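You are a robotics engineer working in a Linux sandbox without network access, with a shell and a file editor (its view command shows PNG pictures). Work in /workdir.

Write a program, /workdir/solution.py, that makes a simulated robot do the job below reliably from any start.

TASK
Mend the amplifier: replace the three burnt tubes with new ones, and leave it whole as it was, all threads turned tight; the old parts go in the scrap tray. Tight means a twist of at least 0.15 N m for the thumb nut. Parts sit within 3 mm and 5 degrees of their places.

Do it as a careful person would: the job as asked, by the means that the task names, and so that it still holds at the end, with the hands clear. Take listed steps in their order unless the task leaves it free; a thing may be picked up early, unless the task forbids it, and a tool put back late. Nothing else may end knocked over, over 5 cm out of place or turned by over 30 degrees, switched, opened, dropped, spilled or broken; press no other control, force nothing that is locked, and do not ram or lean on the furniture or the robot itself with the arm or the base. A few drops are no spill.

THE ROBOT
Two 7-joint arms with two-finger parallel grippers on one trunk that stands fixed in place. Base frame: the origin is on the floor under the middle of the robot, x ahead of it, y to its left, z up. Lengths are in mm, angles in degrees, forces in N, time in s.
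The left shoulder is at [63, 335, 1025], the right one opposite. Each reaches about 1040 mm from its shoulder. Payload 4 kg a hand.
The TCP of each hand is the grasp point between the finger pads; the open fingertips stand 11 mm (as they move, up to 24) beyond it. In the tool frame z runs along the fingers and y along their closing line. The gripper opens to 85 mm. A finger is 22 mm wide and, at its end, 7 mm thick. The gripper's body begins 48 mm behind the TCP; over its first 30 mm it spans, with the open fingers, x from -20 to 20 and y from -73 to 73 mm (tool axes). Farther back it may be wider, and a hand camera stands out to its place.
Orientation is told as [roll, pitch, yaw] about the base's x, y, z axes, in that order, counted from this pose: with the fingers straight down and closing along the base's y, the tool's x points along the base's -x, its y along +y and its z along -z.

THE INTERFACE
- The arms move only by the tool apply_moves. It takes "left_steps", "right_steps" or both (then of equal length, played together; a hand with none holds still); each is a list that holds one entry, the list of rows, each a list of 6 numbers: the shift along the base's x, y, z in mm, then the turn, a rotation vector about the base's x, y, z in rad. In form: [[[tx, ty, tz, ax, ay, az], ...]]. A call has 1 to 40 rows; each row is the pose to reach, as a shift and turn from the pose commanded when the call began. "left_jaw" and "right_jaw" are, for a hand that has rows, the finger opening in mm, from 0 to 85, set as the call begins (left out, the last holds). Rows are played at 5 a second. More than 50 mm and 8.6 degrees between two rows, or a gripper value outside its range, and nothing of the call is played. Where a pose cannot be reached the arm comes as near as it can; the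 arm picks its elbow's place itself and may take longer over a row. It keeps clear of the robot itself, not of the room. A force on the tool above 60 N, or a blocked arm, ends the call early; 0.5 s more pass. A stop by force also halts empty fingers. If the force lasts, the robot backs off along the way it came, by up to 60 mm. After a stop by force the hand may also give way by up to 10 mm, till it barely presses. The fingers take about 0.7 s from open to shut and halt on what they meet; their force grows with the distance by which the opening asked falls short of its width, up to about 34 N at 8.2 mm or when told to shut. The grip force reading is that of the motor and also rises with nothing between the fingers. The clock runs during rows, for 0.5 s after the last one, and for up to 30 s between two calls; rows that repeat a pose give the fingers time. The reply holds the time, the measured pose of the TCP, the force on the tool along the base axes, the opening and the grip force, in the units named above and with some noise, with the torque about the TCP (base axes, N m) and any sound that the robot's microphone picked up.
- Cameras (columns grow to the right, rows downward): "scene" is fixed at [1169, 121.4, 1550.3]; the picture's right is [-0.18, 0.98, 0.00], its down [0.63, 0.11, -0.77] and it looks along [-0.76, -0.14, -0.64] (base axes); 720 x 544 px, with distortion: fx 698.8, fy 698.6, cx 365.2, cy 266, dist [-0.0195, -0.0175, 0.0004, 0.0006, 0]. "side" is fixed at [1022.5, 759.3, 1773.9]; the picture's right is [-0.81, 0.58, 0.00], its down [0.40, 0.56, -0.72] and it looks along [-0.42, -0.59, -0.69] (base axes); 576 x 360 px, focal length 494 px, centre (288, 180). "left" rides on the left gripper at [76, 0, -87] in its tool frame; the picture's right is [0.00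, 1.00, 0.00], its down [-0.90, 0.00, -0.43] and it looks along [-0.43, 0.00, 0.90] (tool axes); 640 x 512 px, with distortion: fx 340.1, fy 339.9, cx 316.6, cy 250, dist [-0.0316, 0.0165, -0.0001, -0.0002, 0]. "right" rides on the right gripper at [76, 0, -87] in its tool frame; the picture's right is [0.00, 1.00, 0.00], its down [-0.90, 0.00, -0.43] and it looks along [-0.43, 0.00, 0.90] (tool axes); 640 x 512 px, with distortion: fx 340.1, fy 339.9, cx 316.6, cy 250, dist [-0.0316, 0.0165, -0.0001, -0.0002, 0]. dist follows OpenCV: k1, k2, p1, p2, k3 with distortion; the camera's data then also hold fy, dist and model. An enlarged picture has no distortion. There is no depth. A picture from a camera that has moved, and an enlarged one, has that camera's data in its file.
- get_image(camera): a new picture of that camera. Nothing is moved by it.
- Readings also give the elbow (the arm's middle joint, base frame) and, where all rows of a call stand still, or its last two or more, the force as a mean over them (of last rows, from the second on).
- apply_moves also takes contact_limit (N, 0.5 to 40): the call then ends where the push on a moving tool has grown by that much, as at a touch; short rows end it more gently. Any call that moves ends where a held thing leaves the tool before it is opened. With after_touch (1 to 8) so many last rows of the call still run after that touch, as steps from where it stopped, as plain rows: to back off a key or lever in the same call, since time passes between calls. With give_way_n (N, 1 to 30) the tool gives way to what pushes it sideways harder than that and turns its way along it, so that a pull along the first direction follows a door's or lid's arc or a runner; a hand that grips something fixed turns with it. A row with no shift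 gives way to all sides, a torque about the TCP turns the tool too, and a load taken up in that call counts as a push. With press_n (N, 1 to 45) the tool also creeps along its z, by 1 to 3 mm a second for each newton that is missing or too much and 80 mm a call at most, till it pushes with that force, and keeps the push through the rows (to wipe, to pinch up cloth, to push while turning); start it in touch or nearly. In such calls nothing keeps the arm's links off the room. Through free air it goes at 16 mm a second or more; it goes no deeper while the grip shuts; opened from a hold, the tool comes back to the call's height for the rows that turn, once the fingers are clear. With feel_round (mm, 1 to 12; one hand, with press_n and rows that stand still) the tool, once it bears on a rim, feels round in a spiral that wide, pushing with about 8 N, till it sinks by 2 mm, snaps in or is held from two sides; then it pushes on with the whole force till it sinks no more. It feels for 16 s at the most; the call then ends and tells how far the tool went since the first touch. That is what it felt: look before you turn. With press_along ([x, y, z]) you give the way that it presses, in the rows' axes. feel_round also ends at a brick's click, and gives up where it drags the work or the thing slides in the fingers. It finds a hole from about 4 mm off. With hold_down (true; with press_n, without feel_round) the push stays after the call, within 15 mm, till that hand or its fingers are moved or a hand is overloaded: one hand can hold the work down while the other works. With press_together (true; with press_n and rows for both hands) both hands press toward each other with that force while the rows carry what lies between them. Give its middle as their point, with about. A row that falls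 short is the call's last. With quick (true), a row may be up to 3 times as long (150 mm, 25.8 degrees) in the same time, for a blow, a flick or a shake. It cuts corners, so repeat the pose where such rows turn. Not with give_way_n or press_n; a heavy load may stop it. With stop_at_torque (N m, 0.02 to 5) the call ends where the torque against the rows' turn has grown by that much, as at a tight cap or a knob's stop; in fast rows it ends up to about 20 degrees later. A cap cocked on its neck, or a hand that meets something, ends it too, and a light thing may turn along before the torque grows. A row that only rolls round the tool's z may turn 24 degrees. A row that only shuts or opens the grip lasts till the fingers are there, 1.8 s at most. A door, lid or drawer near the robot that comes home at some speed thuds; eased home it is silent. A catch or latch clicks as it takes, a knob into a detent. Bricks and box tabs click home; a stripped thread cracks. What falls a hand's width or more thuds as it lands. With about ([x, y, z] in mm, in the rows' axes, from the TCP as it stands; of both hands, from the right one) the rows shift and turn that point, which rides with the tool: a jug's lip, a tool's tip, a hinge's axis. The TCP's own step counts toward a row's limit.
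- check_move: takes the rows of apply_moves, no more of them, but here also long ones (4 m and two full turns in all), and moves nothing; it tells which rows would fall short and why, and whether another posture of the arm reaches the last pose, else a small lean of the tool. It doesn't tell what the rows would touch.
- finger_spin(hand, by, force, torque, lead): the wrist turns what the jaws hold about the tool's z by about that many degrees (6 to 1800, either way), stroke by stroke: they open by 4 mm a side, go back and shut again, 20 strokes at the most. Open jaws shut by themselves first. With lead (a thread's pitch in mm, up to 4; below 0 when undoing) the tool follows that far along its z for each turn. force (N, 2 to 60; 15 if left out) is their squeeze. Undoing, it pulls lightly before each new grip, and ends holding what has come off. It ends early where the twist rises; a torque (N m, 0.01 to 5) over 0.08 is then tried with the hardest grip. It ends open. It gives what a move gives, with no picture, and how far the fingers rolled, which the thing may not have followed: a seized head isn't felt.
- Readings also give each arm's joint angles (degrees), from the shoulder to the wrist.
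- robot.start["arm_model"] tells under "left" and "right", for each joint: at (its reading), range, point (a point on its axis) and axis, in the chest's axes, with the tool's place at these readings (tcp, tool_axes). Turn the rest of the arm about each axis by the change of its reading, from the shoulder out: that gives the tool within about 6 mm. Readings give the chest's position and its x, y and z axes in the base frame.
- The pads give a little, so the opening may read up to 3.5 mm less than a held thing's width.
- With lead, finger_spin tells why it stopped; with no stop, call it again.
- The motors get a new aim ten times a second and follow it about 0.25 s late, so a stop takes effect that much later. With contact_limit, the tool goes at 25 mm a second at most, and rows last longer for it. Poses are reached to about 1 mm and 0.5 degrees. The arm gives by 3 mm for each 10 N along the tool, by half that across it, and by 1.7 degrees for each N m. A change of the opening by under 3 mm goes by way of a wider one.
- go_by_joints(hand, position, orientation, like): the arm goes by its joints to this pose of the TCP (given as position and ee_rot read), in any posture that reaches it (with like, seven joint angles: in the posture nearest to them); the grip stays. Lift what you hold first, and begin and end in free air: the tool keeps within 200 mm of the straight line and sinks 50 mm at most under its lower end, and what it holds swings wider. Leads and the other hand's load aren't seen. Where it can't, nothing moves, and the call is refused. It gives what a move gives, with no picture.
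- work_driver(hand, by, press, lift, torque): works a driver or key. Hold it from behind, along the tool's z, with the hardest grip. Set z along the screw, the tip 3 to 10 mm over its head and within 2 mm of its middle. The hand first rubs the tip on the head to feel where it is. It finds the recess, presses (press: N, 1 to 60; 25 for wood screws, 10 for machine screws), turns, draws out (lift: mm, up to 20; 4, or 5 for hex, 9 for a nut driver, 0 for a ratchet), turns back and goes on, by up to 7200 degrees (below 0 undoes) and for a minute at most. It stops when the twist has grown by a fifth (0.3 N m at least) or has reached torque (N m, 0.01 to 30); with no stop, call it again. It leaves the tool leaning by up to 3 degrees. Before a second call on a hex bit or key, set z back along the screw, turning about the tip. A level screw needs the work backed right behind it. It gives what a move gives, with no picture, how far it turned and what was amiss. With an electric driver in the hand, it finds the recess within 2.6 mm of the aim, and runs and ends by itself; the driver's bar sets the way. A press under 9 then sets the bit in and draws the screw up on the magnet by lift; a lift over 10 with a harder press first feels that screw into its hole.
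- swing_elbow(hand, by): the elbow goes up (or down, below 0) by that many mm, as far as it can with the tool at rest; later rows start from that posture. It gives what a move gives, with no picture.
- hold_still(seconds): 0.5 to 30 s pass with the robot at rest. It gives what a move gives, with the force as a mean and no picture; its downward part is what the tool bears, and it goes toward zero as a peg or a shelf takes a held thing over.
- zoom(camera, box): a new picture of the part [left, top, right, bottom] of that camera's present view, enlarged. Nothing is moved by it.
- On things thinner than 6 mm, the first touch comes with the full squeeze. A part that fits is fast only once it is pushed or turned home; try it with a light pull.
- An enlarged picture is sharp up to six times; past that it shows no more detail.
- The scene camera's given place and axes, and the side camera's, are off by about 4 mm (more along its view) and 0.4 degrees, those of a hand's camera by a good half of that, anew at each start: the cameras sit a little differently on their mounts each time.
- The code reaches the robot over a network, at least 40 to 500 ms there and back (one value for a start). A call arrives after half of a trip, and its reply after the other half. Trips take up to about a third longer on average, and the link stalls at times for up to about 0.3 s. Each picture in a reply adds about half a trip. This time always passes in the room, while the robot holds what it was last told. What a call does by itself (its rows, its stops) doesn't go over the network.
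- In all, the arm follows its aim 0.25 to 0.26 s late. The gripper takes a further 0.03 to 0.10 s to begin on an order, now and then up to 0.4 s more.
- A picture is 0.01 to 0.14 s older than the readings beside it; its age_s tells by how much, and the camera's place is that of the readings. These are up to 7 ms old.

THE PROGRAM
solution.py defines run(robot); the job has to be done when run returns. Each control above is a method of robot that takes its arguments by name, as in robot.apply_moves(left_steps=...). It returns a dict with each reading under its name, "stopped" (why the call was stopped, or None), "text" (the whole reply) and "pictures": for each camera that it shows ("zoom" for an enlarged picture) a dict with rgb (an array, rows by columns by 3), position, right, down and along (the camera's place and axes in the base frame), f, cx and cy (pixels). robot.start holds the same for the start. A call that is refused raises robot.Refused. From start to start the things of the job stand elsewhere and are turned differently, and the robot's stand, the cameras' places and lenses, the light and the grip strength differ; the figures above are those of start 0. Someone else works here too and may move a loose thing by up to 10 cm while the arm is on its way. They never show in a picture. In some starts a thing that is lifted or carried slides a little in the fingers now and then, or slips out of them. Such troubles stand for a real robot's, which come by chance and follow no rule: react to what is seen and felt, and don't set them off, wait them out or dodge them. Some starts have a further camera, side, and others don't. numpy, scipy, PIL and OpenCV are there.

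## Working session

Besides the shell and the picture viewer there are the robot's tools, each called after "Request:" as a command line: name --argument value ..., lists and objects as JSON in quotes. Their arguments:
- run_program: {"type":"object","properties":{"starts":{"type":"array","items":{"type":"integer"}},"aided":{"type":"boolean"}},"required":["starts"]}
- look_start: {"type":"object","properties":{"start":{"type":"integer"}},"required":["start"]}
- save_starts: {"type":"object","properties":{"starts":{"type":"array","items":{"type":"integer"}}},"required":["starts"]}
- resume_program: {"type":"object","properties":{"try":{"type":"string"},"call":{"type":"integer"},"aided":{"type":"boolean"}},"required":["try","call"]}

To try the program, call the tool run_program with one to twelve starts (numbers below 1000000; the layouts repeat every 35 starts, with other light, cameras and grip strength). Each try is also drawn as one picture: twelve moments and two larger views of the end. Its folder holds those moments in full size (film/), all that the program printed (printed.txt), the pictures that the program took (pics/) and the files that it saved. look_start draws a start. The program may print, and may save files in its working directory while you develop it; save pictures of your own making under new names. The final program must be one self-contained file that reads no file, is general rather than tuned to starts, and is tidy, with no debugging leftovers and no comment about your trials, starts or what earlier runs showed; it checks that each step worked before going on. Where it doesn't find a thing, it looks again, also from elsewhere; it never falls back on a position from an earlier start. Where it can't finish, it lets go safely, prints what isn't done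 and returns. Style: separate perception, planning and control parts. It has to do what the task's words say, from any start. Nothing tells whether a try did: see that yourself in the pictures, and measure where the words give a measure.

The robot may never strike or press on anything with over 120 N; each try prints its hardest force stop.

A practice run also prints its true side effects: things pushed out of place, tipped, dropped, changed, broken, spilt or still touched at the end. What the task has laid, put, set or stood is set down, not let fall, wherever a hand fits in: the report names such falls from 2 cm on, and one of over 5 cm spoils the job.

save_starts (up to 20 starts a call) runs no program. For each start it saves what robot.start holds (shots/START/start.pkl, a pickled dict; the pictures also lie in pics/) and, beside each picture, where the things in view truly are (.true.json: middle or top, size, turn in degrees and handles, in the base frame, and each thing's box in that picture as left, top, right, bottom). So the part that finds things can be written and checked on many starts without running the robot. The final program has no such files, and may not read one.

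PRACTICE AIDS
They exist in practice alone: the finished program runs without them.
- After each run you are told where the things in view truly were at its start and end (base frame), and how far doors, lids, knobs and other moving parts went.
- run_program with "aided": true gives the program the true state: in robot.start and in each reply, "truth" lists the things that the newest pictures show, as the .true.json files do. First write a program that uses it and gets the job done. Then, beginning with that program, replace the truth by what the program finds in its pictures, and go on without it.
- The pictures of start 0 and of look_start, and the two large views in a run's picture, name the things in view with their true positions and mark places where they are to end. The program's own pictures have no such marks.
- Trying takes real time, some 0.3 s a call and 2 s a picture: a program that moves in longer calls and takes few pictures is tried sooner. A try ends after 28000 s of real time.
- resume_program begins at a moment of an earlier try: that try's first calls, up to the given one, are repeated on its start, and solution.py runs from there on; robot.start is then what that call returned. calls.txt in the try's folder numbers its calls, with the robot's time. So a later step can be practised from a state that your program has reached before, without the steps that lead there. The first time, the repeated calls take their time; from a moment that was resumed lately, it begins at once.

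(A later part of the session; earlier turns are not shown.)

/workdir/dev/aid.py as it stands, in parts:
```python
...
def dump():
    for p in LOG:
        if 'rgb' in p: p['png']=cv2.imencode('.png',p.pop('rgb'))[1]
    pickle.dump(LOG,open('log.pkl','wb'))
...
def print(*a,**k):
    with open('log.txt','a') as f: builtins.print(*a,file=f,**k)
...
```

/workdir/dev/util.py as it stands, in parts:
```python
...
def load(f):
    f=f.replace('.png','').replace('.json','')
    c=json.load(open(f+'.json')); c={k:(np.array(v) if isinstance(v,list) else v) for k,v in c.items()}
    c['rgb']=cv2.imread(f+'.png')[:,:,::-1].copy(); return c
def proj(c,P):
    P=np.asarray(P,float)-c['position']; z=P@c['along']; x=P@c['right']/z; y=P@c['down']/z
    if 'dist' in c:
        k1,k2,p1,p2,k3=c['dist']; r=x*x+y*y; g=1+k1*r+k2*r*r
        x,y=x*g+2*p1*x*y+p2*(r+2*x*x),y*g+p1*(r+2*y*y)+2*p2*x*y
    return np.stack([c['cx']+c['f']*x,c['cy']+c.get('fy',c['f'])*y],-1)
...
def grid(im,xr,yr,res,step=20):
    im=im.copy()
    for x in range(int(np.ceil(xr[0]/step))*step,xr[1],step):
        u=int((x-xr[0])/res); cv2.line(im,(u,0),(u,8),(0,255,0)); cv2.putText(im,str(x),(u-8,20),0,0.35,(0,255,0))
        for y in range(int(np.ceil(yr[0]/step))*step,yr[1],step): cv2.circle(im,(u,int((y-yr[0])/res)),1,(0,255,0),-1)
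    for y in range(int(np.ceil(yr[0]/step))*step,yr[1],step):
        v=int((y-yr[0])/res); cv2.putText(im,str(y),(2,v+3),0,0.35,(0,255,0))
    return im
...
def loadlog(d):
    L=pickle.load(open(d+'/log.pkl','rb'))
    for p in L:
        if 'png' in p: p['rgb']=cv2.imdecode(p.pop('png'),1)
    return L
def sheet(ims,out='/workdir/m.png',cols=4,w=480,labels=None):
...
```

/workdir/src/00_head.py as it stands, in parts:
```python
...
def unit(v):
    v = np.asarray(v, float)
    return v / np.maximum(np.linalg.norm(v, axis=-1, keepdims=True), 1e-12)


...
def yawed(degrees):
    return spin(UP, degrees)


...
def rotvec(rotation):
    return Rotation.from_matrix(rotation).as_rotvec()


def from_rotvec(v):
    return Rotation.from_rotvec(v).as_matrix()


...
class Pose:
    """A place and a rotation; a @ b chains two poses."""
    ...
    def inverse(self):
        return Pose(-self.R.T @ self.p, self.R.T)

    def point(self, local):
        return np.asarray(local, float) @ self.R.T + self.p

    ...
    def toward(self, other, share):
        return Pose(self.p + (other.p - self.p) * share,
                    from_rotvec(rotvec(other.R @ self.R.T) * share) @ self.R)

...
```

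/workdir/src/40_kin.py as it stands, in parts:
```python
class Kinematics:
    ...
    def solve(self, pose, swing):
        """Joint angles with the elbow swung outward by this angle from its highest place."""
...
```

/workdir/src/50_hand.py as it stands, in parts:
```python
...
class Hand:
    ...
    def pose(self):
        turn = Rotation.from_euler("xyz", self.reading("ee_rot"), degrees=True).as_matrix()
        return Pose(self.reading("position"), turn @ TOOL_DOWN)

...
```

View /workdir/m.png

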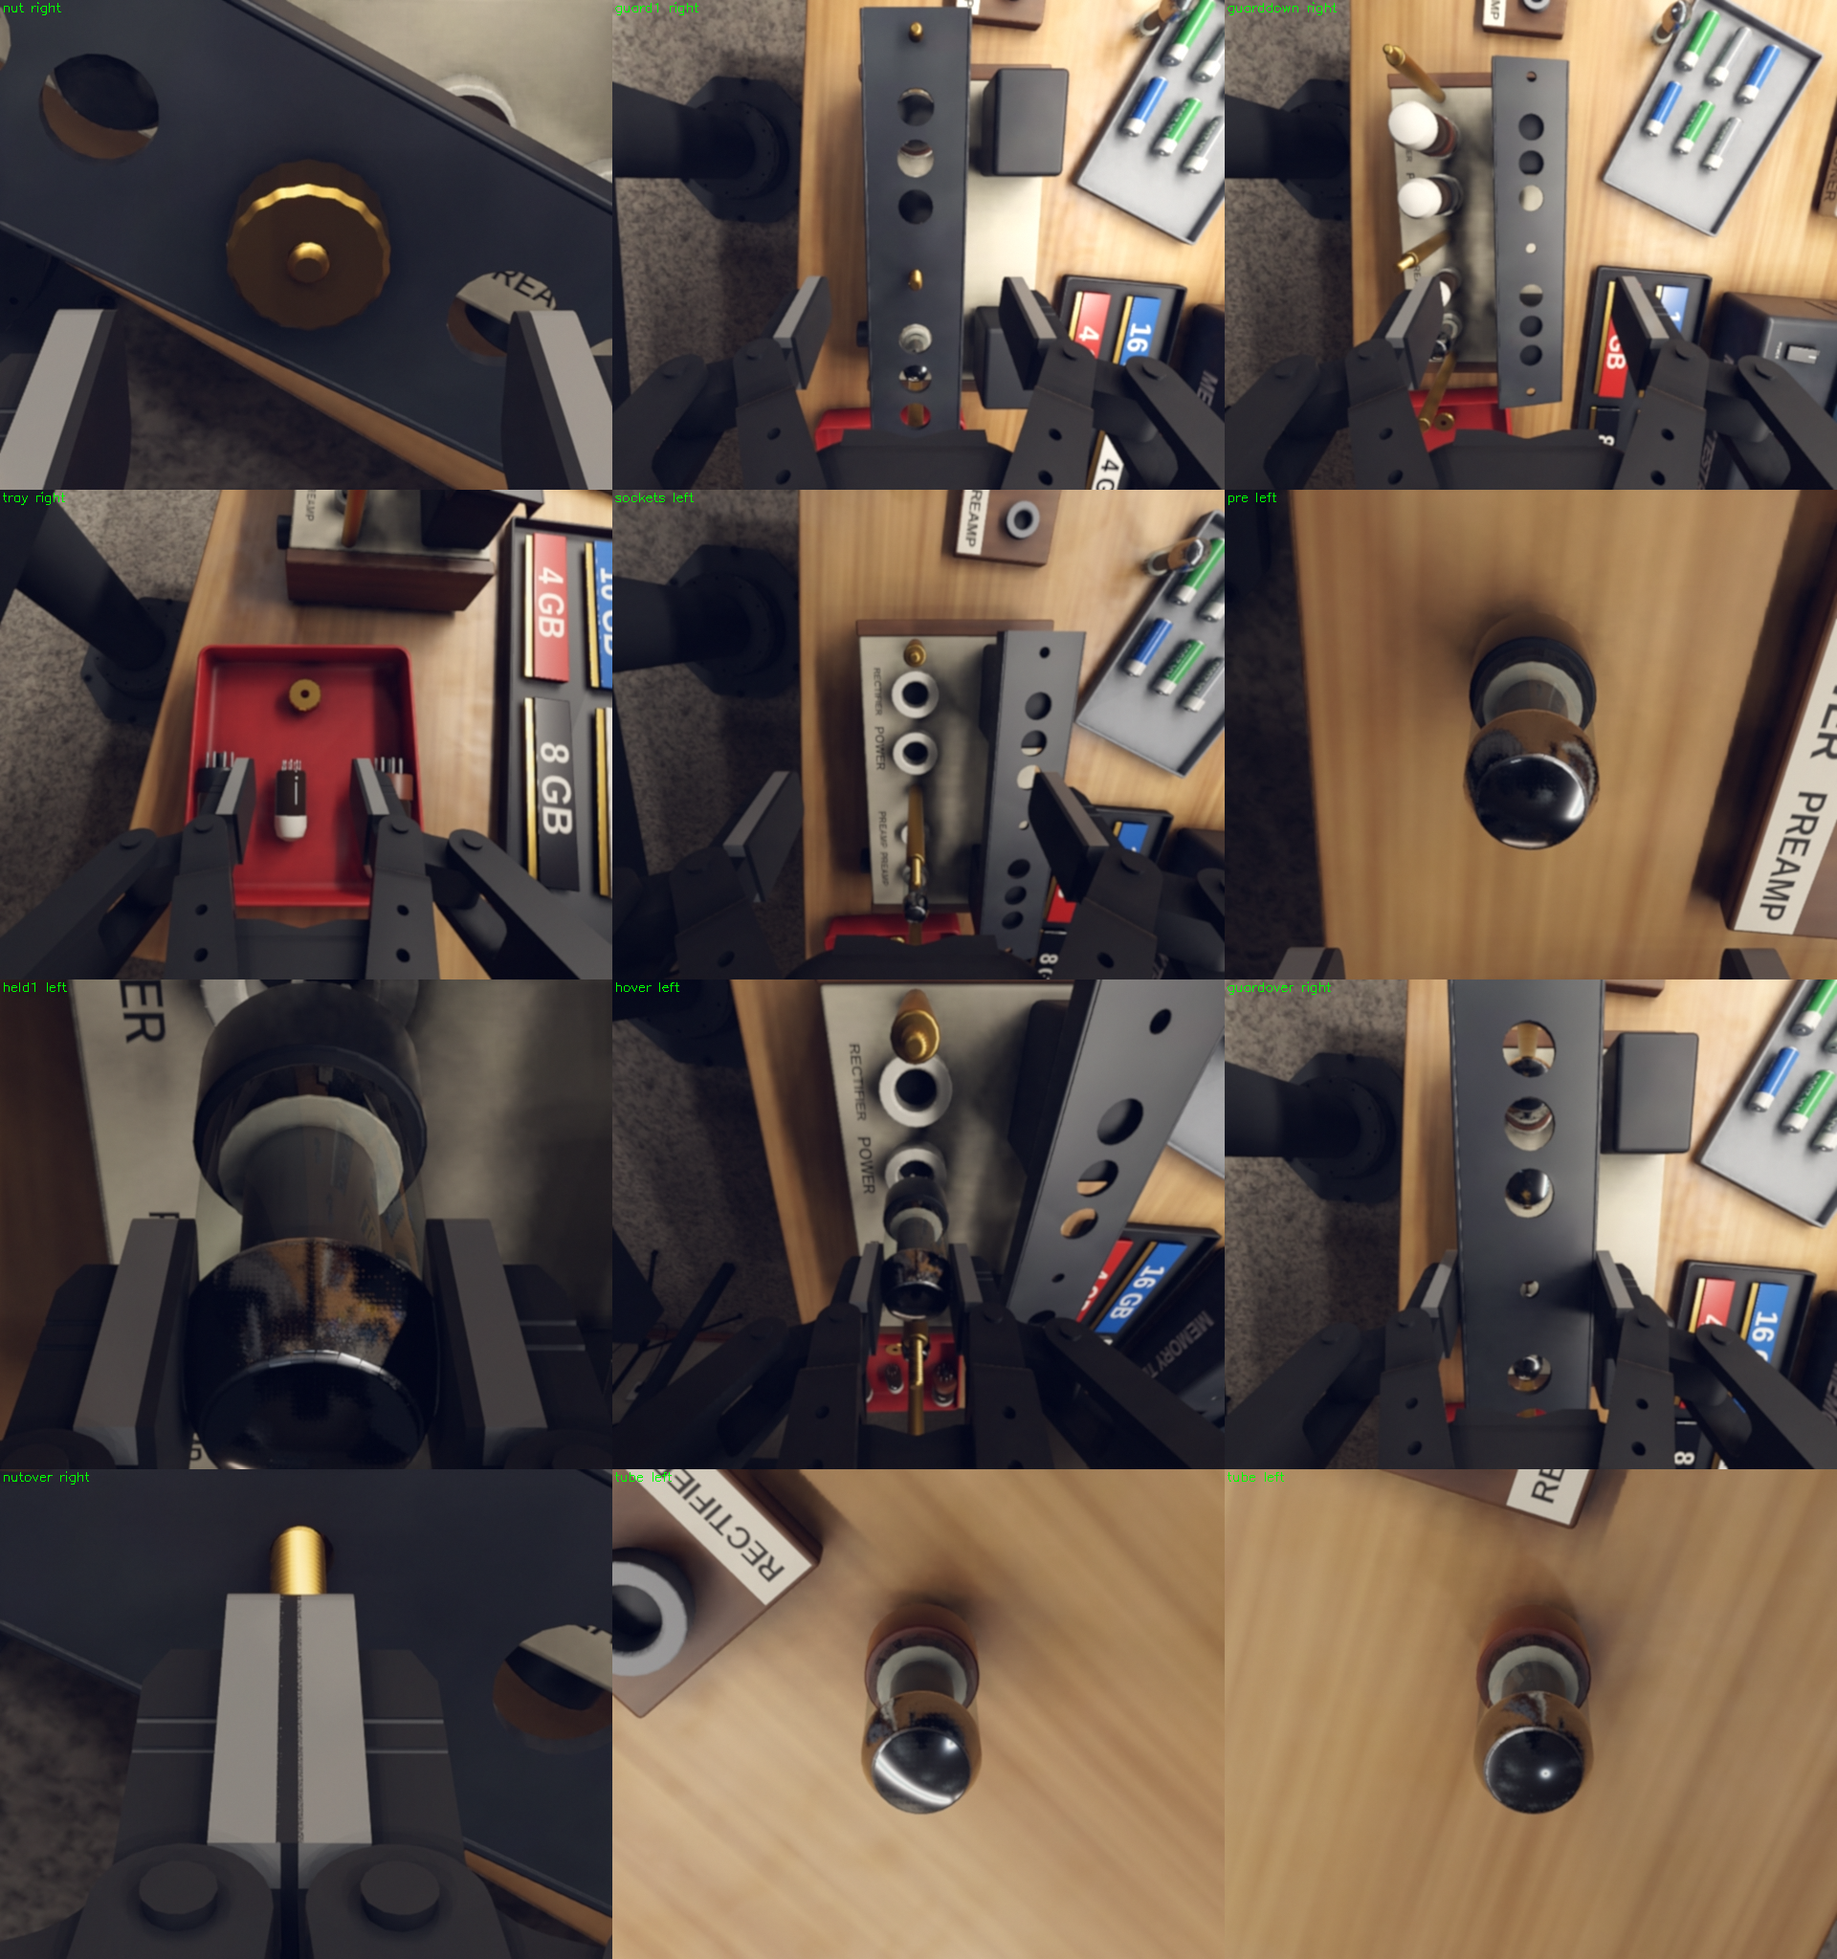

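```bash
cd /workdir && cat > src/10_shapes.py <<'E'


# ======================================================================================
# Shapes of the parts
# ======================================================================================
# An edge is a row of seven numbers: a point, the edge's direction there, and a weight.

def line(a, b, weight=1.0, spacing=2.0):
    a, b = np.array(a, float), np.array(b, float)
    count = max(2, int(np.linalg.norm(b - a) / spacing))
    points = a + (b - a) * ((np.arange(count) + 0.5) / count)[:, None]
    return np.column_stack([points, np.tile(np.r_[unit(b - a), weight], (count, 1))])


def ring(radius, z, centre=(0.0, 0.0), weight=1.0, spacing=1.5):
    t = np.linspace(0, 2 * np.pi, max(12, int(2 * np.pi * radius / spacing)), endpoint=False)
    return np.column_stack([centre[0] + radius * np.cos(t), centre[1] + radius * np.sin(t), z + 0 * t,
                            -np.sin(t), np.cos(t), 0 * t, weight + 0 * t])


def frame(x0, x1, y0, y1, z, corner=0.0, weight=1.0, spacing=2.0):
    """The four sides of a level rectangle, without its corners."""
    return np.vstack([line([x, y0 + corner, z], [x, y1 - corner, z], weight, spacing) for x in (x0, x1)]
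                     + [line([x0 + corner, y, z], [x1 - corner, y, z], weight, spacing) for y in (y0, y1)])


NO_EDGES = np.zeros((0, 7))


class Box:
    def __init__(self, x, y, z):
        self.low, self.high = np.sort(np.array([x, y, z], float)).T
        self.opaque = True

    def distance(self, points):
        over = np.maximum(self.low - points, points - self.high)
        return np.linalg.norm(np.maximum(over, 0), axis=-1) + np.minimum(over.max(axis=-1), 0)

    def silhouette(self, eye):
        return NO_EDGES

    def corners(self):
        return np.array(np.meshgrid(*zip(self.low, self.high))).reshape(3, -1).T

    def skin(self, spacing):
        """Points all over the surface."""
        ticks = [np.linspace(a, b, int(np.ceil((b - a) / spacing)) + 1) for a, b in zip(self.low, self.high)]
        points = np.array(np.meshgrid(*ticks)).reshape(3, -1).T
        return points[self.distance(points) > -1e-6]


class Turned:
    """A convex body of revolution about an upright axis; its profile lists (z, radius) from below."""

    def __init__(self, profile, centre=(0.0, 0.0), weight=0.0, opaque=True):
        self.heights, self.radii = np.array(profile, float).T
        self.centre, self.weight, self.opaque = np.array(centre, float), weight, opaque

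    def distance(self, points):
        z = points[..., 2]
        side = np.hypot(points[..., 0] - self.centre[0], points[..., 1] - self.centre[1])
        side = side - np.interp(z, self.heights, self.radii)
        end = np.maximum(self.heights[0] - z, z - self.heights[-1])
        return np.hypot(np.maximum(side, 0), np.maximum(end, 0)) + np.minimum(np.maximum(side, end), 0)

    def silhouette(self, eye):
        """Where the sight lines from the eye graze the side."""
        if not self.weight:
            return NO_EDGES
        z = np.arange(self.heights[0] + 0.5, self.heights[-1] - 0.25, 1.0)
        r = np.interp(z, self.heights, self.radii)
        slope = (np.interp(z + 0.25, self.heights, self.radii) - np.interp(z - 0.25, self.heights, self.radii)) / 0.5
        offset = eye[:2] - self.centre
        cosine = (r + slope * (eye[2] - z)) / max(np.hypot(*offset), 1e-6)
        z, r, slope, cosine = (np.tile(v[np.abs(cosine) < 1], 2) for v in (z, r, slope, cosine))
        turn = np.arctan2(offset[1], offset[0]) + np.arccos(cosine) * np.repeat([1, -1], len(z) // 2)
        points = np.column_stack([self.centre[0] + r * np.cos(turn), self.centre[1] + r * np.sin(turn), z])
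        normals = np.column_stack([np.cos(turn), np.sin(turn), -slope])
        sight = unit(points - eye)
        weights = self.weight * np.sqrt(1 - sight[:, 2] ** 2) / 1.5
        return np.column_stack([points, unit(np.cross(normals, sight)), weights])

    def skin(self, spacing):
        levels = np.linspace(self.heights[0], self.heights[-1], int(np.ceil(np.ptp(self.heights) / spacing)) + 1)
        rings = [(np.interp(z, self.heights, self.radii), z) for z in levels]
        rings += [(r, z) for z, full in zip(self.heights[[0, -1]], self.radii[[0, -1]])
                  for r in np.arange(full - spacing, 0, -spacing)]
        return np.vstack([ring(r, z, self.centre, spacing=spacing)[:, :3] for r, z in rings])


class Shape:
    """A thing in its own axes: solids, and the edges that are drawn on it."""

    SIGHT_STEPS = np.r_[np.arange(1.2, 16, 1.2), np.arange(16, 130, 3.0)]

    def __init__(self, name, solids, edges=()):
        self.name, self.solids, self.edges = name, solids, np.vstack([NO_EDGES, *edges])
        skin = self.skin(12.0)
        self.low, self.high = skin.min(axis=0), skin.max(axis=0)
        self.middle = (self.low + self.high) / 2
        self.extent = np.linalg.norm(skin - self.middle, axis=1).max()

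    def distance(self, points):
        return np.min([solid.distance(points) for solid in self.solids], axis=0)

    def skin(self, spacing):
        return np.vstack([solid.skin(spacing) for solid in self.solids])

    def hides(self, points, eye):
        """Which of the points this shape hides from the eye."""
        probes = points[:, None] + unit(eye - points)[:, None] * self.SIGHT_STEPS[:, None]
        inside = np.zeros(probes.shape[:2], bool)
        near = np.all((probes > self.low) & (probes < self.high), axis=-1)
        if near.any():
            inside[near] = np.min([s.distance(probes[near]) for s in self.solids if s.opaque], axis=0) < -0.3
        return inside.any(axis=1)

    def outline(self, eye):
        edges = np.vstack([self.edges] + [solid.silhouette(eye) for solid in self.solids])
        return edges[~self.hides(edges[:, :3], eye)]


def gripper(opening):
    """The hand and wrist in the tool's axes, as boxes."""
    half, tip = opening / 2, float(np.interp(opening, [35, 50, 85], [24, 21, 11]))
    link = float(np.interp(opening, [50, 85], [66, 73]))
    boxes = [Box((-38, 38), (-38, 38), (-140, -82)), Box((-20, 20), (-40, 40), (-82, -49)),
             Box((-54, -30), (-19, 19), (-118, -82)), Box((30, 97), (-14, 14), (-116, -81)),
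             Box((-50, 82), (-50, 50), (-230, -135))]
    for side in (-1, 1):
        boxes += [Box((-11, 11), (side * half, side * (half + 7)), (tip - 38, tip)),
                  Box((-7.5, 7.5), (side * (half + 7), side * (half + 13)), (tip - 38, tip - 6)),
                  Box((-14, 14), (side * max(half - 4, 0), side * (half + 30)), (tip - 56, tip - 38)),
                  Box((-19.5, 19.5), (side * min(half, 18), side * link), (-82, tip - 56))]
    return boxes


GUARD_LEVEL, CHASSIS_LEVEL, SEAT_LEVEL = 144.0, 50.0, 52.5

GUARD = Shape("guard", [Box((-26, 26), (-128, 128), (-3, 0)), Box((-26, -24), (-128, 128), (-11, -3)),
                        Box((24, 26), (-128, 128), (-11, -3))],
              [frame(-26, 26, -128, 128, 0, 2, 0.5, 3.0)]
              + [ring(8.75, 0, (0, side * u)) for u in (36, 60, 84) for side in (-1, 1)])

NUT = Shape("nut", [Turned([(0, 8.2), (4, 8.2)]), Turned([(4, 11.8), (14, 11.8)], weight=1.0)],
            [ring(11.8, 14), ring(11.8, 4, weight=0.5)])
E
cat > src/20_view.py <<'E'


# ======================================================================================
# Perception
# ======================================================================================

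CAMERA_ON_TOOL = Pose([76.0, 0.0, -87.0], np.array([[0, 1, 0], [-0.9024, 0, -0.431], [-0.431, 0, 0.9024]]).T)


def sample(image, uv):
    """The image's values at these pixel places; zero outside."""
    flat = np.asarray(uv, np.float32).reshape(-1, 2)
    rows = max(1, -(-len(flat) // 4096))
    padded = np.zeros((rows * 4096 if rows > 1 else max(len(flat), 1), 2), np.float32)
    padded[:len(flat)] = flat
    values = cv2.remap(image, padded.reshape(rows, -1, 2), None, cv2.INTER_LINEAR, borderMode=cv2.BORDER_CONSTANT)
    return values.reshape(-1, *image.shape[2:])[:len(flat)].reshape(*np.shape(uv)[:-1], *image.shape[2:])


class Mount:
    """How a hand's camera really sits, relative to its given place."""

    def __init__(self):
        self.error = Pose([0, 0, 0])


class View:
    """A picture of a hand's camera."""

    def __init__(self, picture, mount, opening):
        self.rgb = np.asarray(picture["rgb"])
        self.given = Pose(picture["position"], np.array([picture[k] for k in ("right", "down", "along")], float).T)
        self.mount, self.opening = mount, opening
        self.f = np.array([picture["f"], picture.get("fy", picture["f"])], float)
        self.centre = np.array([picture["cx"], picture["cy"]], float) + PIXEL_ORIGIN
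        self.bend = np.array(picture.get("dist", np.zeros(5)), float)
        self.tool = self.given @ CAMERA_ON_TOOL.inverse()
        self.cache = {}

    @property
    def camera(self):
        return self.given @ self.mount.error

    def project(self, points):
        local = self.camera.local(points)
        depth = np.maximum(local[..., 2], 1e-3)
        xy = np.clip(local[..., :2] / depth[..., None], -3, 3)
        square = np.minimum((xy ** 2).sum(axis=-1, keepdims=True), 2.0)
        return self.centre + self.f * xy * (1 + self.bend[0] * square + self.bend[1] * square ** 2), depth

    def clear(self):
        """One where the picture shows the room, zero on the hand itself and at the picture's edge."""
        if "clear" not in self.cache:
            mask = np.ones(self.rgb.shape[:2], np.float32)
            for box in gripper(self.opening):
                corners = np.maximum(Box(*zip(box.low - 1.0, box.high + 1.0)).corners(), [-99, -99, -80])
                if box.high[2] > -70:
                    uv = self.project(self.tool.point(corners))[0]
                    cv2.fillConvexPoly(mask, cv2.convexHull(np.round(uv).astype(np.int32)), 0.0)
            mask[[0, -1]] = mask[:, [0, -1]] = 0
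            self.cache["clear"] = cv2.erode(mask, np.ones((5, 5)))
        return self.cache["clear"]

    def sees(self, points):
        return sample(self.clear(), self.project(points)[0]) > 0.99

    def colours(self, points):
        return sample(self.rgb, self.project(points)[0]).astype(float)

    def edge_field(self, blur):
        """For each pixel the edge's strength (0 to 1) as a vector at twice the angle of its normal."""
        blur = 2.0 ** (round(2 * np.log2(max(blur, 0.7))) / 2)
        if blur not in self.cache:
            image = cv2.GaussianBlur(self.rgb.astype(np.float32), (0, 0), blur)
            contrast = blur / (cv2.GaussianBlur(image.mean(axis=2), (0, 0), blur) + 50.0)
            gx, gy = (cv2.Scharr(image, cv2.CV_32F, *order, scale=1 / 32) for order in ((1, 0), (0, 1)))
            field = np.dstack([(gx * gx - gy * gy).mean(axis=2), (2 * gx * gy).mean(axis=2)])
            field *= contrast[..., None] ** 2 * self.clear()[..., None]
            self.cache[blur] = field / np.sqrt(np.linalg.norm(field, axis=2, keepdims=True) + 1e-12)
        return self.cache[blur]

    def release(self):
        self.cache.clear()

    def trace(self, edges, reach):
        """Look across each edge for the picture's edge. Gives the way looked, the distance and the trust."""
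        points, tangents = edges[:, :3], edges[:, 3:6]
        uv, depth = self.project(points)
        across = unit(np.cross(tangents, points - self.camera.p))
        normal = unit(self.project(points + 0.1 * tangents)[0] - uv)[:, ::-1] * [-1, 1]
        scale = ((self.project(points + 0.1 * across)[0] - uv) * normal).sum(axis=1) / 0.1
        pixel = float(np.median(1 / np.abs(scale)))
        width = max(reach / pixel, 1.5)
        step = width / 4
        offsets = np.arange(-8, 9) * step
        field = sample(self.edge_field(max(0.6 * step, 0.12 / pixel)), uv[:, None] + normal[:, None] * offsets[:, None])
        doubled = np.column_stack([normal[:, 0] ** 2 - normal[:, 1] ** 2, 2 * normal[:, 0] * normal[:, 1]])
        size = np.linalg.norm(field, axis=2) + 1e-9
        agree = np.clip((field * doubled[:, None]).sum(axis=2) / size, 0, 1)
        before, here, after = size[:, :-2], size[:, 1:-1], size[:, 2:]
        place = offsets[1:-1] + step * np.clip((after - before) / (2 * np.maximum(2 * here - before - after, 1e-9)), -1, 1)
        odds = ((here >= before) & (here > after)) * here ** 2 / (here ** 2 + FAINT_EDGE ** 2) * agree[:, 1:-1] ** 3
        odds = odds * np.exp(-2 * (place / width) ** 2)
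        best = np.argmax(odds * np.sqrt(here), axis=1)[:, None]
        trust, distance = (np.take_along_axis(v, best, axis=1)[:, 0] for v in (odds, place / scale[:, None]))
        return across, distance, trust, 0.25 + 0.6 * pixel


FAINT_EDGE = 0.015
PIXEL_ORIGIN = -0.5


class Thing:
    """A shape at a pose; support is the share of its outline that the pictures showed."""

    def __init__(self, shape, pose, support=0.0):
        self.shape, self.pose, self.support = shape, pose, support

    @property
    def middle(self):
        return self.pose.point(self.shape.middle)

    def distance(self, points):
        return self.shape.distance(self.pose.local(points))

    def hides(self, points, eye):
        return self.shape.hides(self.pose.local(points), self.pose.local(eye))

    def outline(self, view, others=()):
        """The edges that this view can see, in the thing's own axes."""
        edges = self.shape.outline(self.pose.local(view.camera.p))
        edges = edges[view.sees(self.pose.point(edges[:, :3]))]
        for other in others:
            edges = edges[~other.hides(self.pose.point(edges[:, :3]), view.camera.p)]
        return edges


def placed(edges, pose):
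    return np.column_stack([pose.point(edges[:, :3]), edges[:, 3:6] @ pose.R.T, edges[:, 6]])


def nudged(pose, twist, hinge):
    """The pose shifted and turned by a twist that is told in the hinge's axes."""
    return hinge @ Pose(twist[:3], from_rotvec(twist[3:])) @ hinge.inverse() @ pose


def lever(points, across, hinge):
    """How far each point moves along its direction for each part of a twist about the hinge."""
    return np.column_stack([across @ hinge.R, np.cross(points - hinge.p, across) @ hinge.R])


ON_LEVEL = (30, 30, 0, 0, 0, 30)
MOUNT_SPREAD = np.array([2.0, 2.0, 2.5, *np.radians([0.3, 0.3, 0.3])])


def fit(thing, views, spread=ON_LEVEL, reaches=(6, 4, 2.5, 1.5, 1, 1), hinge=None, others=(), mount=None):
    """Move a thing till its outline lies on the pictures' edges.

    spread tells how far it may shift and turn along the hinge's axes. With a mount, the place of
    that camera is solved for too.
    """
    hinge = hinge or Pose(thing.middle)
    spread = np.r_[spread[:3], np.radians(spread[3:]), MOUNT_SPREAD * (mount is not None)]
    state = np.zeros(12)
    if mount:
        state[6:] = np.r_[mount.error.p, rotvec(mount.error.R)] / MOUNT_SPREAD
    found = Thing(thing.shape, thing.pose)
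    for count, reach in enumerate(reaches):
        if count % 3 == 0:
            outlines = [(view, found.outline(view, others)) for view in views]
            outlines = [(view, edges) for view, edges in outlines if len(edges) >= 8]
        if not outlines:
            return found
        rows = []
        for view, edges in outlines:
            edges = placed(edges, found.pose)
            across, distance, trust, noise = view.trace(edges, reach)
            moved = Pose(hinge.point(state[:3] * spread[:3]), hinge.R)
            slopes = np.column_stack([lever(edges[:, :3], across, moved), -lever(edges[:, :3], across, view.camera)])
            rows.append(np.column_stack([slopes * spread, distance, trust, edges[:, 6], noise + 0 * trust]))
        rows = np.vstack(rows)
        slopes, (distance, trust, weight, noise) = rows[:, :12], rows[:, 12:].T
        step, width = np.zeros(12), np.hypot(noise, reach / 2)
        for _ in range(4):
            firm = 0.1 * trust * weight / noise ** 2 / (1 + ((distance - slopes @ step) / width) ** 2)
            step = np.linalg.solve((slopes.T * firm) @ slopes + np.eye(12), slopes.T @ (firm * distance) - state)
            width = np.maximum(0.6 * width, noise)
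        state += step
        found = Thing(thing.shape, nudged(thing.pose, (state * spread)[:6], hinge), trust @ weight / weight.sum())
        found.seen = weight.sum()
        if mount:
            mount.error = Pose((state * spread)[6:9], from_rotvec((state * spread)[9:]))
    return found
E
cat > dev/lab.py <<'E'
import sys,glob,time,os
sys.path.insert(0,'/workdir/dev')
from util import loadlog,sheet,save
for f in sorted(glob.glob('/workdir/src/*.py')):
    exec(compile(open(f).read(),f,'exec'))
np.set_printoptions(precision=2,suppress=True,linewidth=170)
def views_of(L,mounts,*tags,hand=None):
    o=[]
    for p in L:
        if p['tag'] in tags and hand in (None,p['hand']):
            v=View(p,mounts[p['hand']],p['opening']); v.pic=p; o.append(v)
    return o
def truth(pics,name,size=None,near=None):
    for p in pics:
        for t in p['truth'] or []:
            if t['name']==name and (size is None or t['size'][0]==size) and (near is None or near(t)): return t
def draw(view,things,zoom=1,crop=None,others=()):
    im=view.rgb.copy(); im=(255*(im/255.)**0.7).astype(np.uint8)
    im[view.clear()==0]=(im[view.clear()==0]*0.8+[0,0,40]).astype(np.uint8)
    im=cv2.resize(im,None,fx=zoom,fy=zoom,interpolation=cv2.INTER_CUBIC); al=[]
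    for t in things:
        e=placed(t.outline(view,others),t.pose)
        if not len(e): continue
        tr=view.trace(e,1)[2]
        uv=(view.project(e[:,:3])[0]+0.5)*zoom-0.5; al.append(uv)
        for (u,v),q in zip(uv,tr): cv2.circle(im,(int(round(u)),int(round(v))),1 if zoom>1 else 0,(0,255,0) if q>0.3 else (255,0,255),-1)
    if crop and al:
        al=np.vstack(al); c=(al.min(0)+al.max(0))/2; h=max(np.ptp(al,axis=0).max()*crop/2,20)
        im=cv2.getRectSubPix(im,(int(2*h),int(2*h)),tuple(map(float,c)))
    return im
RUNS=sorted(glob.glob('/workdir/runs/012_*')+glob.glob('/workdir/runs/013_*'))
E
cat > /tmp/a.py <<'E'
exec(open('/workdir/dev/lab.py').read())
for po in (-0.5,):
  PIXEL_ORIGIN=po
  for d in RUNS[:8]:
    L=loadlog(d); M={'left':Mount(),'right':Mount()}
    t=truth(L,'tube guard'); G=Pose(np.r_[t['centre'][:2],944],yawed(t['yaw']+90))
    for h in M:
        V=views_of(L,M,'guard',hand=h); t0=time.time()
        g=fit(Thing(GUARD,G),V,(30,30,10,0,0,30),(5,4,2.5,1.5,1,1,0.7),mount=M[h])
        print(d[-8:],h,len(V),g.pose.p-G.p,round(g.pose.yaw-G.yaw,2),round(g.support,2),M[h].error.p,np.degrees(rotvec(M[h].error.R)),round(time.time()-t0,2))
sheet([draw(v,[g],2) for v in V],cols=2,w=900)
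E
python /tmp/a.py
```

```text
2_start0 left 4 [ 0.8   0.53 -0.26] -0.11 0.67 [-0.68 -0.36  2.73] [0.08 0.04 0.04] 1.02
2_start0 right 4 [ 0.47 -0.21  0.41] -0.12 0.65 [-1.84  0.06 -3.21] [-0.04 -0.12  0.02] 1.11
_start11 left 4 [ 0.31  0.8  -0.06] -0.54 0.57 [ 0.07 -0.48  1.54] [-0.03  0.08 -0.01] 0.9
_start11 right 4 [ 0.15 -0.26 -0.06] -0.28 0.59 [-0.1  -0.93  1.86] [-0.03 -0.07 -0.04] 0.88
_start13 left 4 [ 0.01 -0.62 -1.27] 0.13 0.6 [-0.96 -1.76 -3.91] [ 0.07 -0.12 -0.04] 0.94
_start13 right 4 [-0.86  0.08 -1.37] 0.45 0.63 [-0.32 -0.85 -1.28] [-0.06  0.01 -0.02] 0.89
2_start2 left 4 [0.23 0.13 0.18] -0.22 0.6 [-0.4  -0.63 -1.95] [-0.03  0.07  0.04] 0.88
2_start2 right 4 [-0.83  0.45  0.51] -0.19 0.58 [-0.39 -0.2   2.8 ] [0.01 0.06 0.03] 1.01
_start21 left 4 [ 0.25 -0.78  0.19] -0.59 0.67 [0.05 0.89 1.53] [-0.04 -0.05  0.02] 1.0
_start21 right 4 [-0.68 -0.32 -0.25] -0.43 0.64 [-0.14 -0.83 -2.5 ] [-0.04  0.01 -0.01] 0.91
_start28 left 4 [-0.57  0.35 -1.23] 0.05 0.6 [ 0.49  1.2  -4.76] [-0.11  0.17  0.02] 0.89
_start28 right 4 [ 0.3   0.05 -0.44] -0.08 0.65 [-1.91  0.76 -2.09] [-0.12 -0.05  0.04] 0.93
_start31 left 4 [ 1.22  0.24 -0.85] -0.1 0.64 [ 1.43 -2.14 -0.29] [ 0.08  0.16 -0.04] 0.94
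_start31 right 4 [ 0.79 -0.75  1.03] 0.06 0.53 [ 1.96 -1.52  2.33] [ 0.1   0.08 -0.03] 0.91
_start33 left 4 [ 0.11 -0.03 -0.38] 0.69 0.6 [ 0.01  0.46 -0.41] [-0.02  0.03  0.08] 0.87
_start33 right 4 [-0.31  1.   -0.03] 0.42 0.62 [2.39 0.62 0.87] [ 0.01  0.16 -0.03] 0.83
```

View /workdir/m.png

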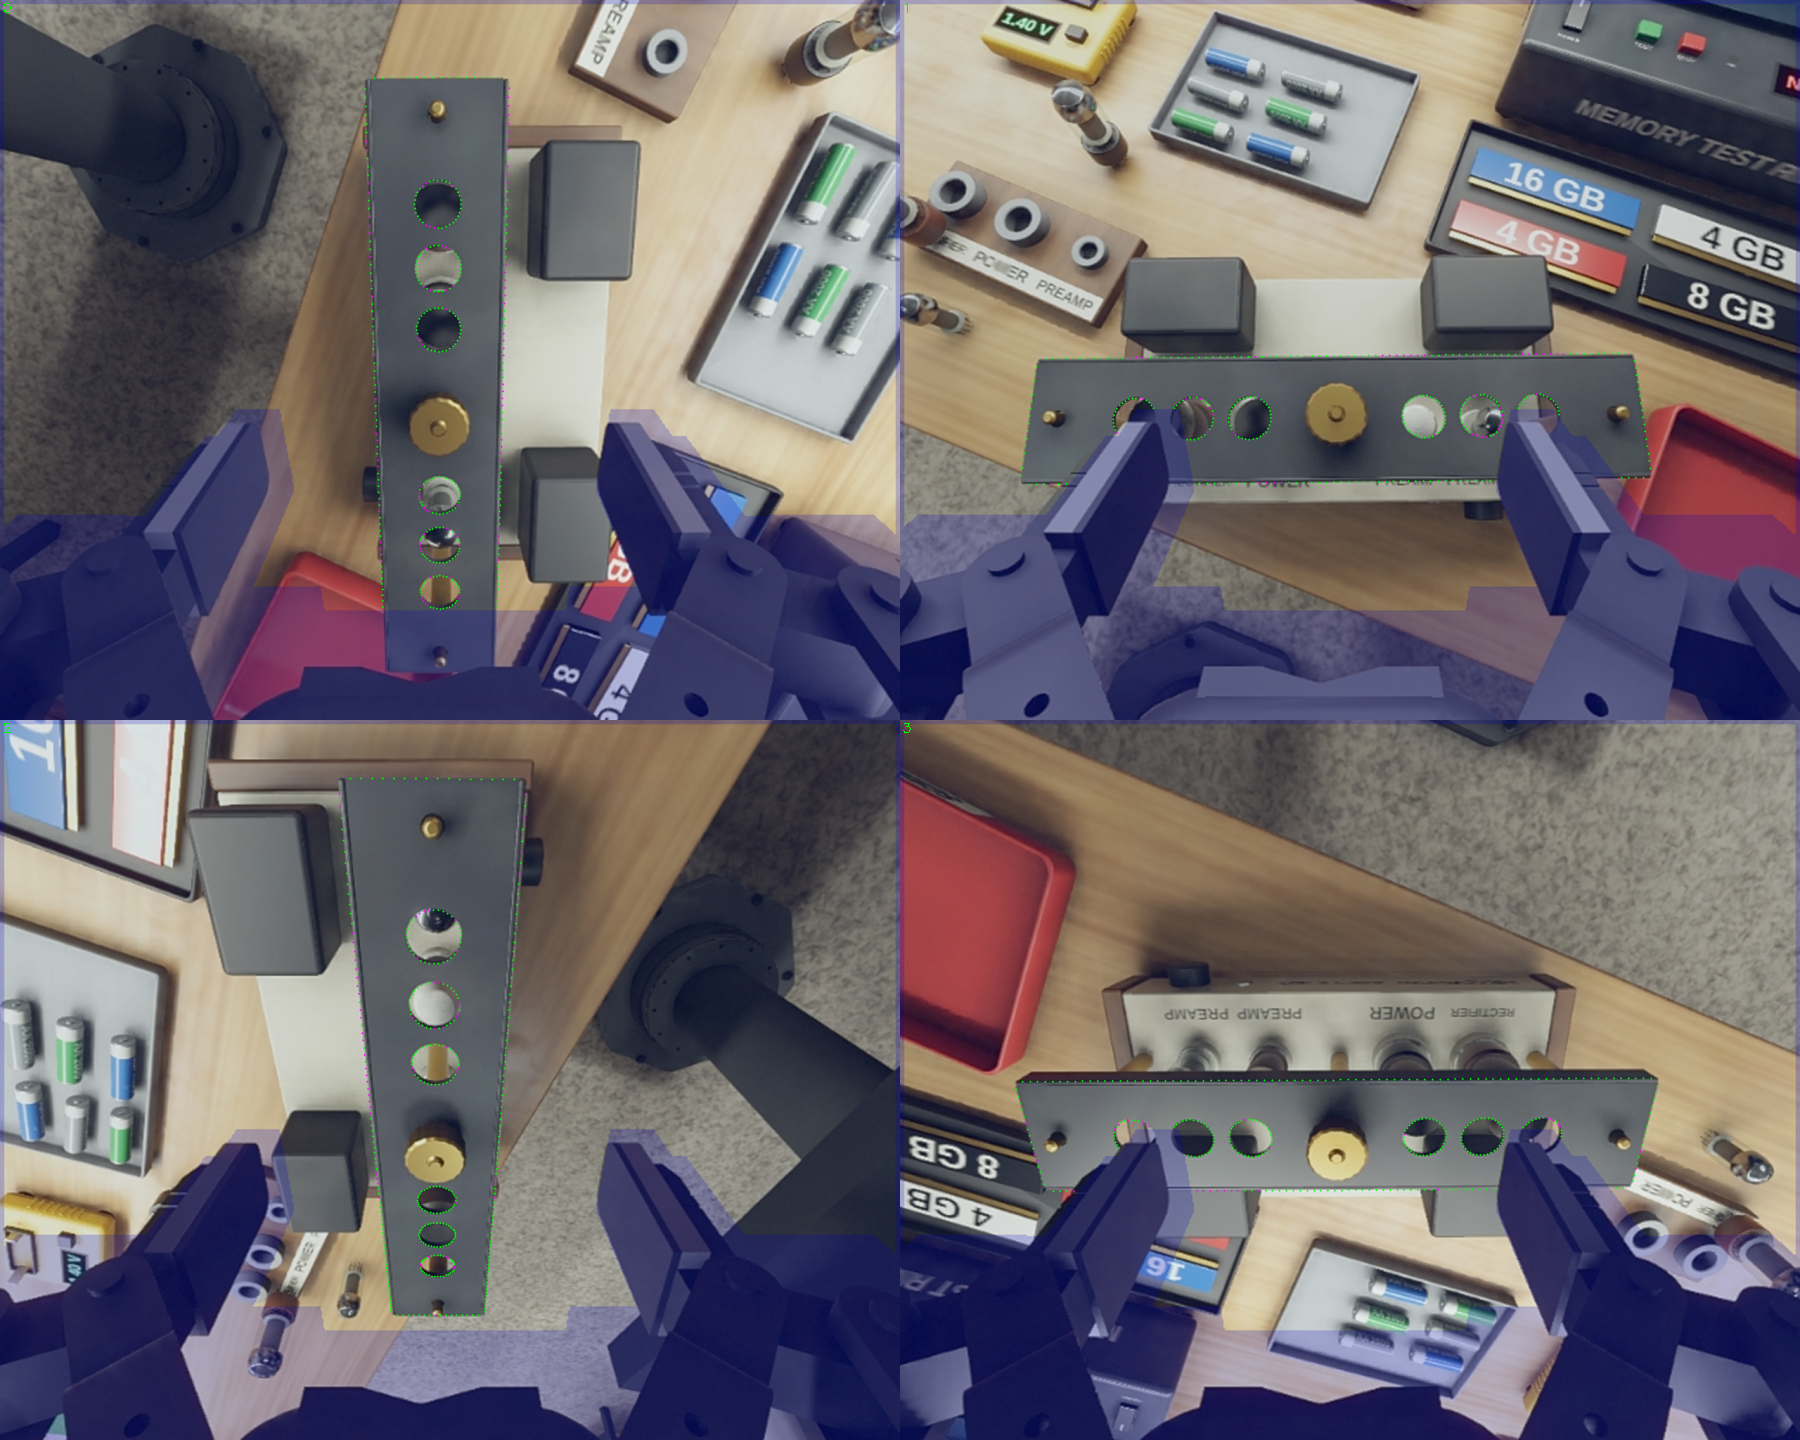

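```bash
cd /workdir && cat > dev/cal.py <<'E'
exec(open('/workdir/dev/lab.py').read())
import pickle
C={};E=[]
for d in RUNS:
    L=loadlog(d); M={'left':Mount(),'right':Mount()}
    t=truth(L,'tube guard'); G=Pose(np.r_[t['centre'][:2],944],yawed(t['yaw']+90)); o=[]
    for h in M:
        V=views_of(L,M,'guard',hand=h); t0=time.time()
        g=fit(Thing(GUARD,G),V,(30,30,10,0,0,30),(5,4,2.5),mount=M[h])
        V=views_of(L,M,'guard','scan','over','scanz',hand=h)
        g=fit(g,V,(30,30,10,0,0,30),(2.5,1.5,1,1,0.7,0.7),mount=M[h]); o.append(g.pose)
        print(d[-8:],h,len(V),g.pose.p-G.p,round(g.pose.yaw-G.yaw,2),round(g.support,2),M[h].error.p,np.degrees(rotvec(M[h].error.R)),round(time.time()-t0,2))
    E.append(np.r_[o[0].p-o[1].p,o[0].yaw-o[1].yaw,o[0].p-G.p,o[1].p-G.p])
    C[d]=({h:(M[h].error.p,M[h].error.R) for h in M},o[0].toward(o[1],0.5).p,o[0].toward(o[1],0.5).R)
pickle.dump(C,open('dev/cal.pkl','wb'))
print(np.mean(E,0),np.std(E,0))
E
python dev/cal.py
```

```text
2_start0 left 19 [ 0.78  0.52 -0.18] -0.08 0.68 [-0.99 -0.32  2.72] [0.08 0.13 0.04] 1.89
2_start0 right 9 [ 0.45 -0.24  0.26] -0.12 0.67 [-2.09 -0.24 -2.93] [-0.12 -0.06  0.01] 1.43
_start11 left 19 [ 0.34  0.77 -0.19] -0.43 0.61 [-0.12 -0.6   1.79] [-0.06  0.12 -0.08] 1.6
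_start11 right 9 [ 0.1  -0.21  0.21] -0.41 0.63 [ 0.65 -0.62  1.8 ] [ 0.04 -0.27  0.05] 1.42
_start13 left 19 [-0.01 -0.56 -1.14] 0.11 0.62 [-0.81 -1.72 -4.2 ] [ 0.08 -0.16 -0.03] 1.43
_start13 right 9 [-1.09  0.12 -0.15] 0.2 0.64 [-0.21 -1.03 -2.4 ] [-0.15  0.    0.17] 1.31
2_start2 left 19 [0.26 0.06 0.1 ] -0.3 0.59 [-0.58 -0.58 -1.73] [-0.01  0.13  0.12] 1.48
2_start2 right 9 [-0.77  0.41 -0.14] -0.18 0.58 [-0.27 -0.12  3.39] [0.05 0.01 0.05] 1.47
_start21 left 19 [ 0.26 -0.8   0.03] -0.36 0.66 [-0.26  0.94  1.73] [-0.03  0.02 -0.19] 1.81
_start21 right 9 [-0.66 -0.21 -0.08] -0.41 0.66 [-0.7  -0.55 -3.14] [0.06 0.18 0.01] 1.64
_start28 left 19 [-0.55  0.38 -1.22] -0.04 0.61 [ 0.77  1.18 -4.84] [-0.11  0.1   0.09] 1.81
_start28 right 9 [0.17 0.06 0.16] 0.1 0.68 [-1.83  0.64 -2.52] [-0.18 -0.09 -0.17] 1.83
_start31 left 19 [ 1.22  0.21 -0.79] -0.22 0.65 [ 1.11 -2.34 -0.14] [0.02 0.27 0.08] 1.46
_start31 right 9 [ 0.94 -0.97  0.24] -0.19 0.56 [ 2.12 -1.48  3.67] [0.1  0.04 0.18] 1.39
_start33 left 19 [ 0.12  0.01 -0.28] 0.3 0.61 [ 0.1   0.6  -0.45] [0.02 0.05 0.44] 1.52
_start33 right 9 [-0.24  1.02 -0.5 ] 0.29 0.65 [2.76 1.1  1.42] [0.15 0.07 0.05] 1.93
_start34 left 19 [ 0.18  0.3  -1.11] 0.4 0.67 [ 0.46  0.25 -6.68] [0.04 0.18 0.07] 1.61
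_start34 right 9 [-0.77 -0.45  0.06] 0.42 0.64 [ 1.77 -1.04  1.17] [0.22 0.05 0.08] 1.41
2_start5 left 19 [-0.4  -0.38 -0.72] 0.38 0.6 [-1.53 -0.43 -2.17] [-0.26  0.18  0.03] 1.45
2_start5 right 9 [-0.25  0.52 -0.06] 0.25 0.63 [ 0.38 -0.44  0.5 ] [ 0.14  0.1  -0.06] 1.36
2_start6 left 19 [ 0.22  0.94 -0.08] -0.02 0.66 [ 0.28 -0.13  2.85] [-0.13  0.22 -0.1 ] 1.61
2_start6 right 9 [1.29 0.47 0.35] -0.18 0.69 [ 0.69  2.22 -2.19] [-0.09  0.01  0.05] 1.37
2_start8 left 18 [-0.76 -0.77 -0.57] 0.45 0.67 [ 0.82 -1.59  2.4 ] [-0.04  0.24 -0.04] 1.18
2_start8 right 9 [-0.72  0.37  0.46] 0.53 0.64 [-1.03 -1.02  4.11] [ 0.05  0.02 -0.11] 1.53
3_start1 left 19 [ 0.62 -0.99 -0.24] -0.21 0.62 [1.08 1.13 1.45] [-0.11  0.02 -0.17] 1.65
3_start1 right 9 [ 0.45 -0.07 -0.14] -0.21 0.68 [-0.07  0.91  0.58] [-0.07 -0.14 -0.16] 1.57
_start17 left 19 [ 0.67 -0.21 -0.26] 0.33 0.57 [ 0.14 -1.38  0.52] [ 0.02  0.07 -0.11] 1.52
_start17 right 9 [-0.12  0.54  0.04] 0.33 0.63 [ 0.47  0.15 -8.22] [-0.01 -0.07 -0.23] 1.41
_start22 left 19 [-0.2  -0.82 -0.13] 0.55 0.57 [ 0.17 -1.61  0.89] [ 0.05 -0.01  0.24] 1.64
_start22 right 9 [-1.02  0.07  0.94] 0.39 0.66 [ 0.67 -3.83  4.91] [-0.02 -0.    0.1 ] 1.49
_start25 left 19 [ 0.72  0.13 -1.5 ] -0.07 0.56 [-1.11  1.4  -1.36] [-0.04 -0.07 -0.2 ] 1.5
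_start25 right 9 [ 0.7  -1.17  0.09] -0.03 0.69 [-0.14  0.36 -0.01] [ 0.06  0.26 -0.01] 1.48
_start26 left 19 [-0.15  1.12 -0.04] -0.23 0.7 [1.27 0.99 0.05] [-0.15 -0.28 -0.15] 1.51
_start26 right 9 [-0.29 -0.2   0.71] -0.34 0.68 [0.42 0.5  6.48] [-0.06 -0.12 -0.18] 1.48
_start29 left 19 [ 0.69  0.28 -0.02] -0.39 0.62 [0.   1.35 3.81] [-0.02 -0.05 -0.11] 1.74
_start29 right 9 [ 0.18 -0.95  0.22] -0.44 0.67 [-1.48 -1.09  3.09] [-0.18 -0.15  0.03] 1.77
3_start4 left 19 [-0.46 -0.52 -0.8 ] 0.23 0.57 [-0.15  2.13  0.7 ] [-0.25 -0.13  0.05] 1.77
3_start4 right 9 [-0.3   0.36  0.1 ] 0.24 0.58 [ 0.6   0.49 -6.92] [-0.   -0.15 -0.1 ] 1.76
3_start7 left 19 [-0.13  0.11  0.22] 0.43 0.66 [0.34 0.38 1.39] [ 0.12 -0.03  0.31] 1.77
3_start7 right 9 [-0.1   0.78  0.64] 0.34 0.62 [ 0.75 -1.42  3.53] [0.12 0.06 0.11] 1.85
[ 0.27 -0.02 -0.62  0.01  0.17 -0.01 -0.45 -0.1   0.01  0.17] [0.56 0.9  0.51 0.08 0.5  0.59 0.49 0.63 0.57 0.33]
```

```bash
cd /workdir && sed -i 's/MOUNT_SPREAD = .*/MOUNT_SPREAD = np.array([1.5, 1.5, 4.0, *np.radians([0.2, 0.2, 0.2])])/' src/20_view.py && python dev/cal.py | tail -1 && cat >> dev/lab.py <<'E'
import pickle
def calibrated(d):
    C=pickle.load(open('/workdir/dev/cal.pkl','rb'))[d]; M={}
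    for h,(p,R) in C[0].items(): M[h]=Mount(); M[h].error=Pose(p,R)
    return loadlog(d),M,Pose(C[1]*[1,1,0]+[0,0,800],C[2])
def mean_ortho(items,xr,yr,res,plane):
    X,Y=np.meshgrid(np.arange(*xr,res),np.arange(*yr,res)); P=plane(X,Y); S=0;N=1e-3
    for v,pose in items:
        w=pose.point(P); m=v.sees(w)[...,None]; c=v.colours(w); S=S+c*m; N=N+m; v.release()
    return np.clip(255*(S/N/255)**0.7,0,255).astype(np.uint8)
from util import grid
E
cat > /tmp/a.py <<'E'
exec(open('/workdir/dev/lab.py').read())
I=[];J=[]
for d in RUNS[8:]:
    L,M,A=calibrated(d)
    I+=[(v,A) for v in views_of(L,M,'guard')]
    J+=[(v,A) for v in views_of(L,M,'sockets','done','hover','burnt')]
xr,yr=(-150,150),(-60,110)
lev=lambda z:(lambda X,Y:np.stack([Y,X,z+0*X],-1))
ims=[grid(mean_ortho(K,xr,yr,1/3,lev(z)),xr,yr,1/3,10) for K,z in ((I,144),(I,50),(I,97.5),(J,61))]
sheet(ims,cols=2,w=900)
E
python /tmp/a.py
```

```text
[ 0.28 -0.03 -0.62  0.01  0.17 -0.01 -0.46 -0.1   0.01  0.16] [0.55 0.9  0.49 0.08 0.51 0.6  0.45 0.63 0.57 0.3 ]
```

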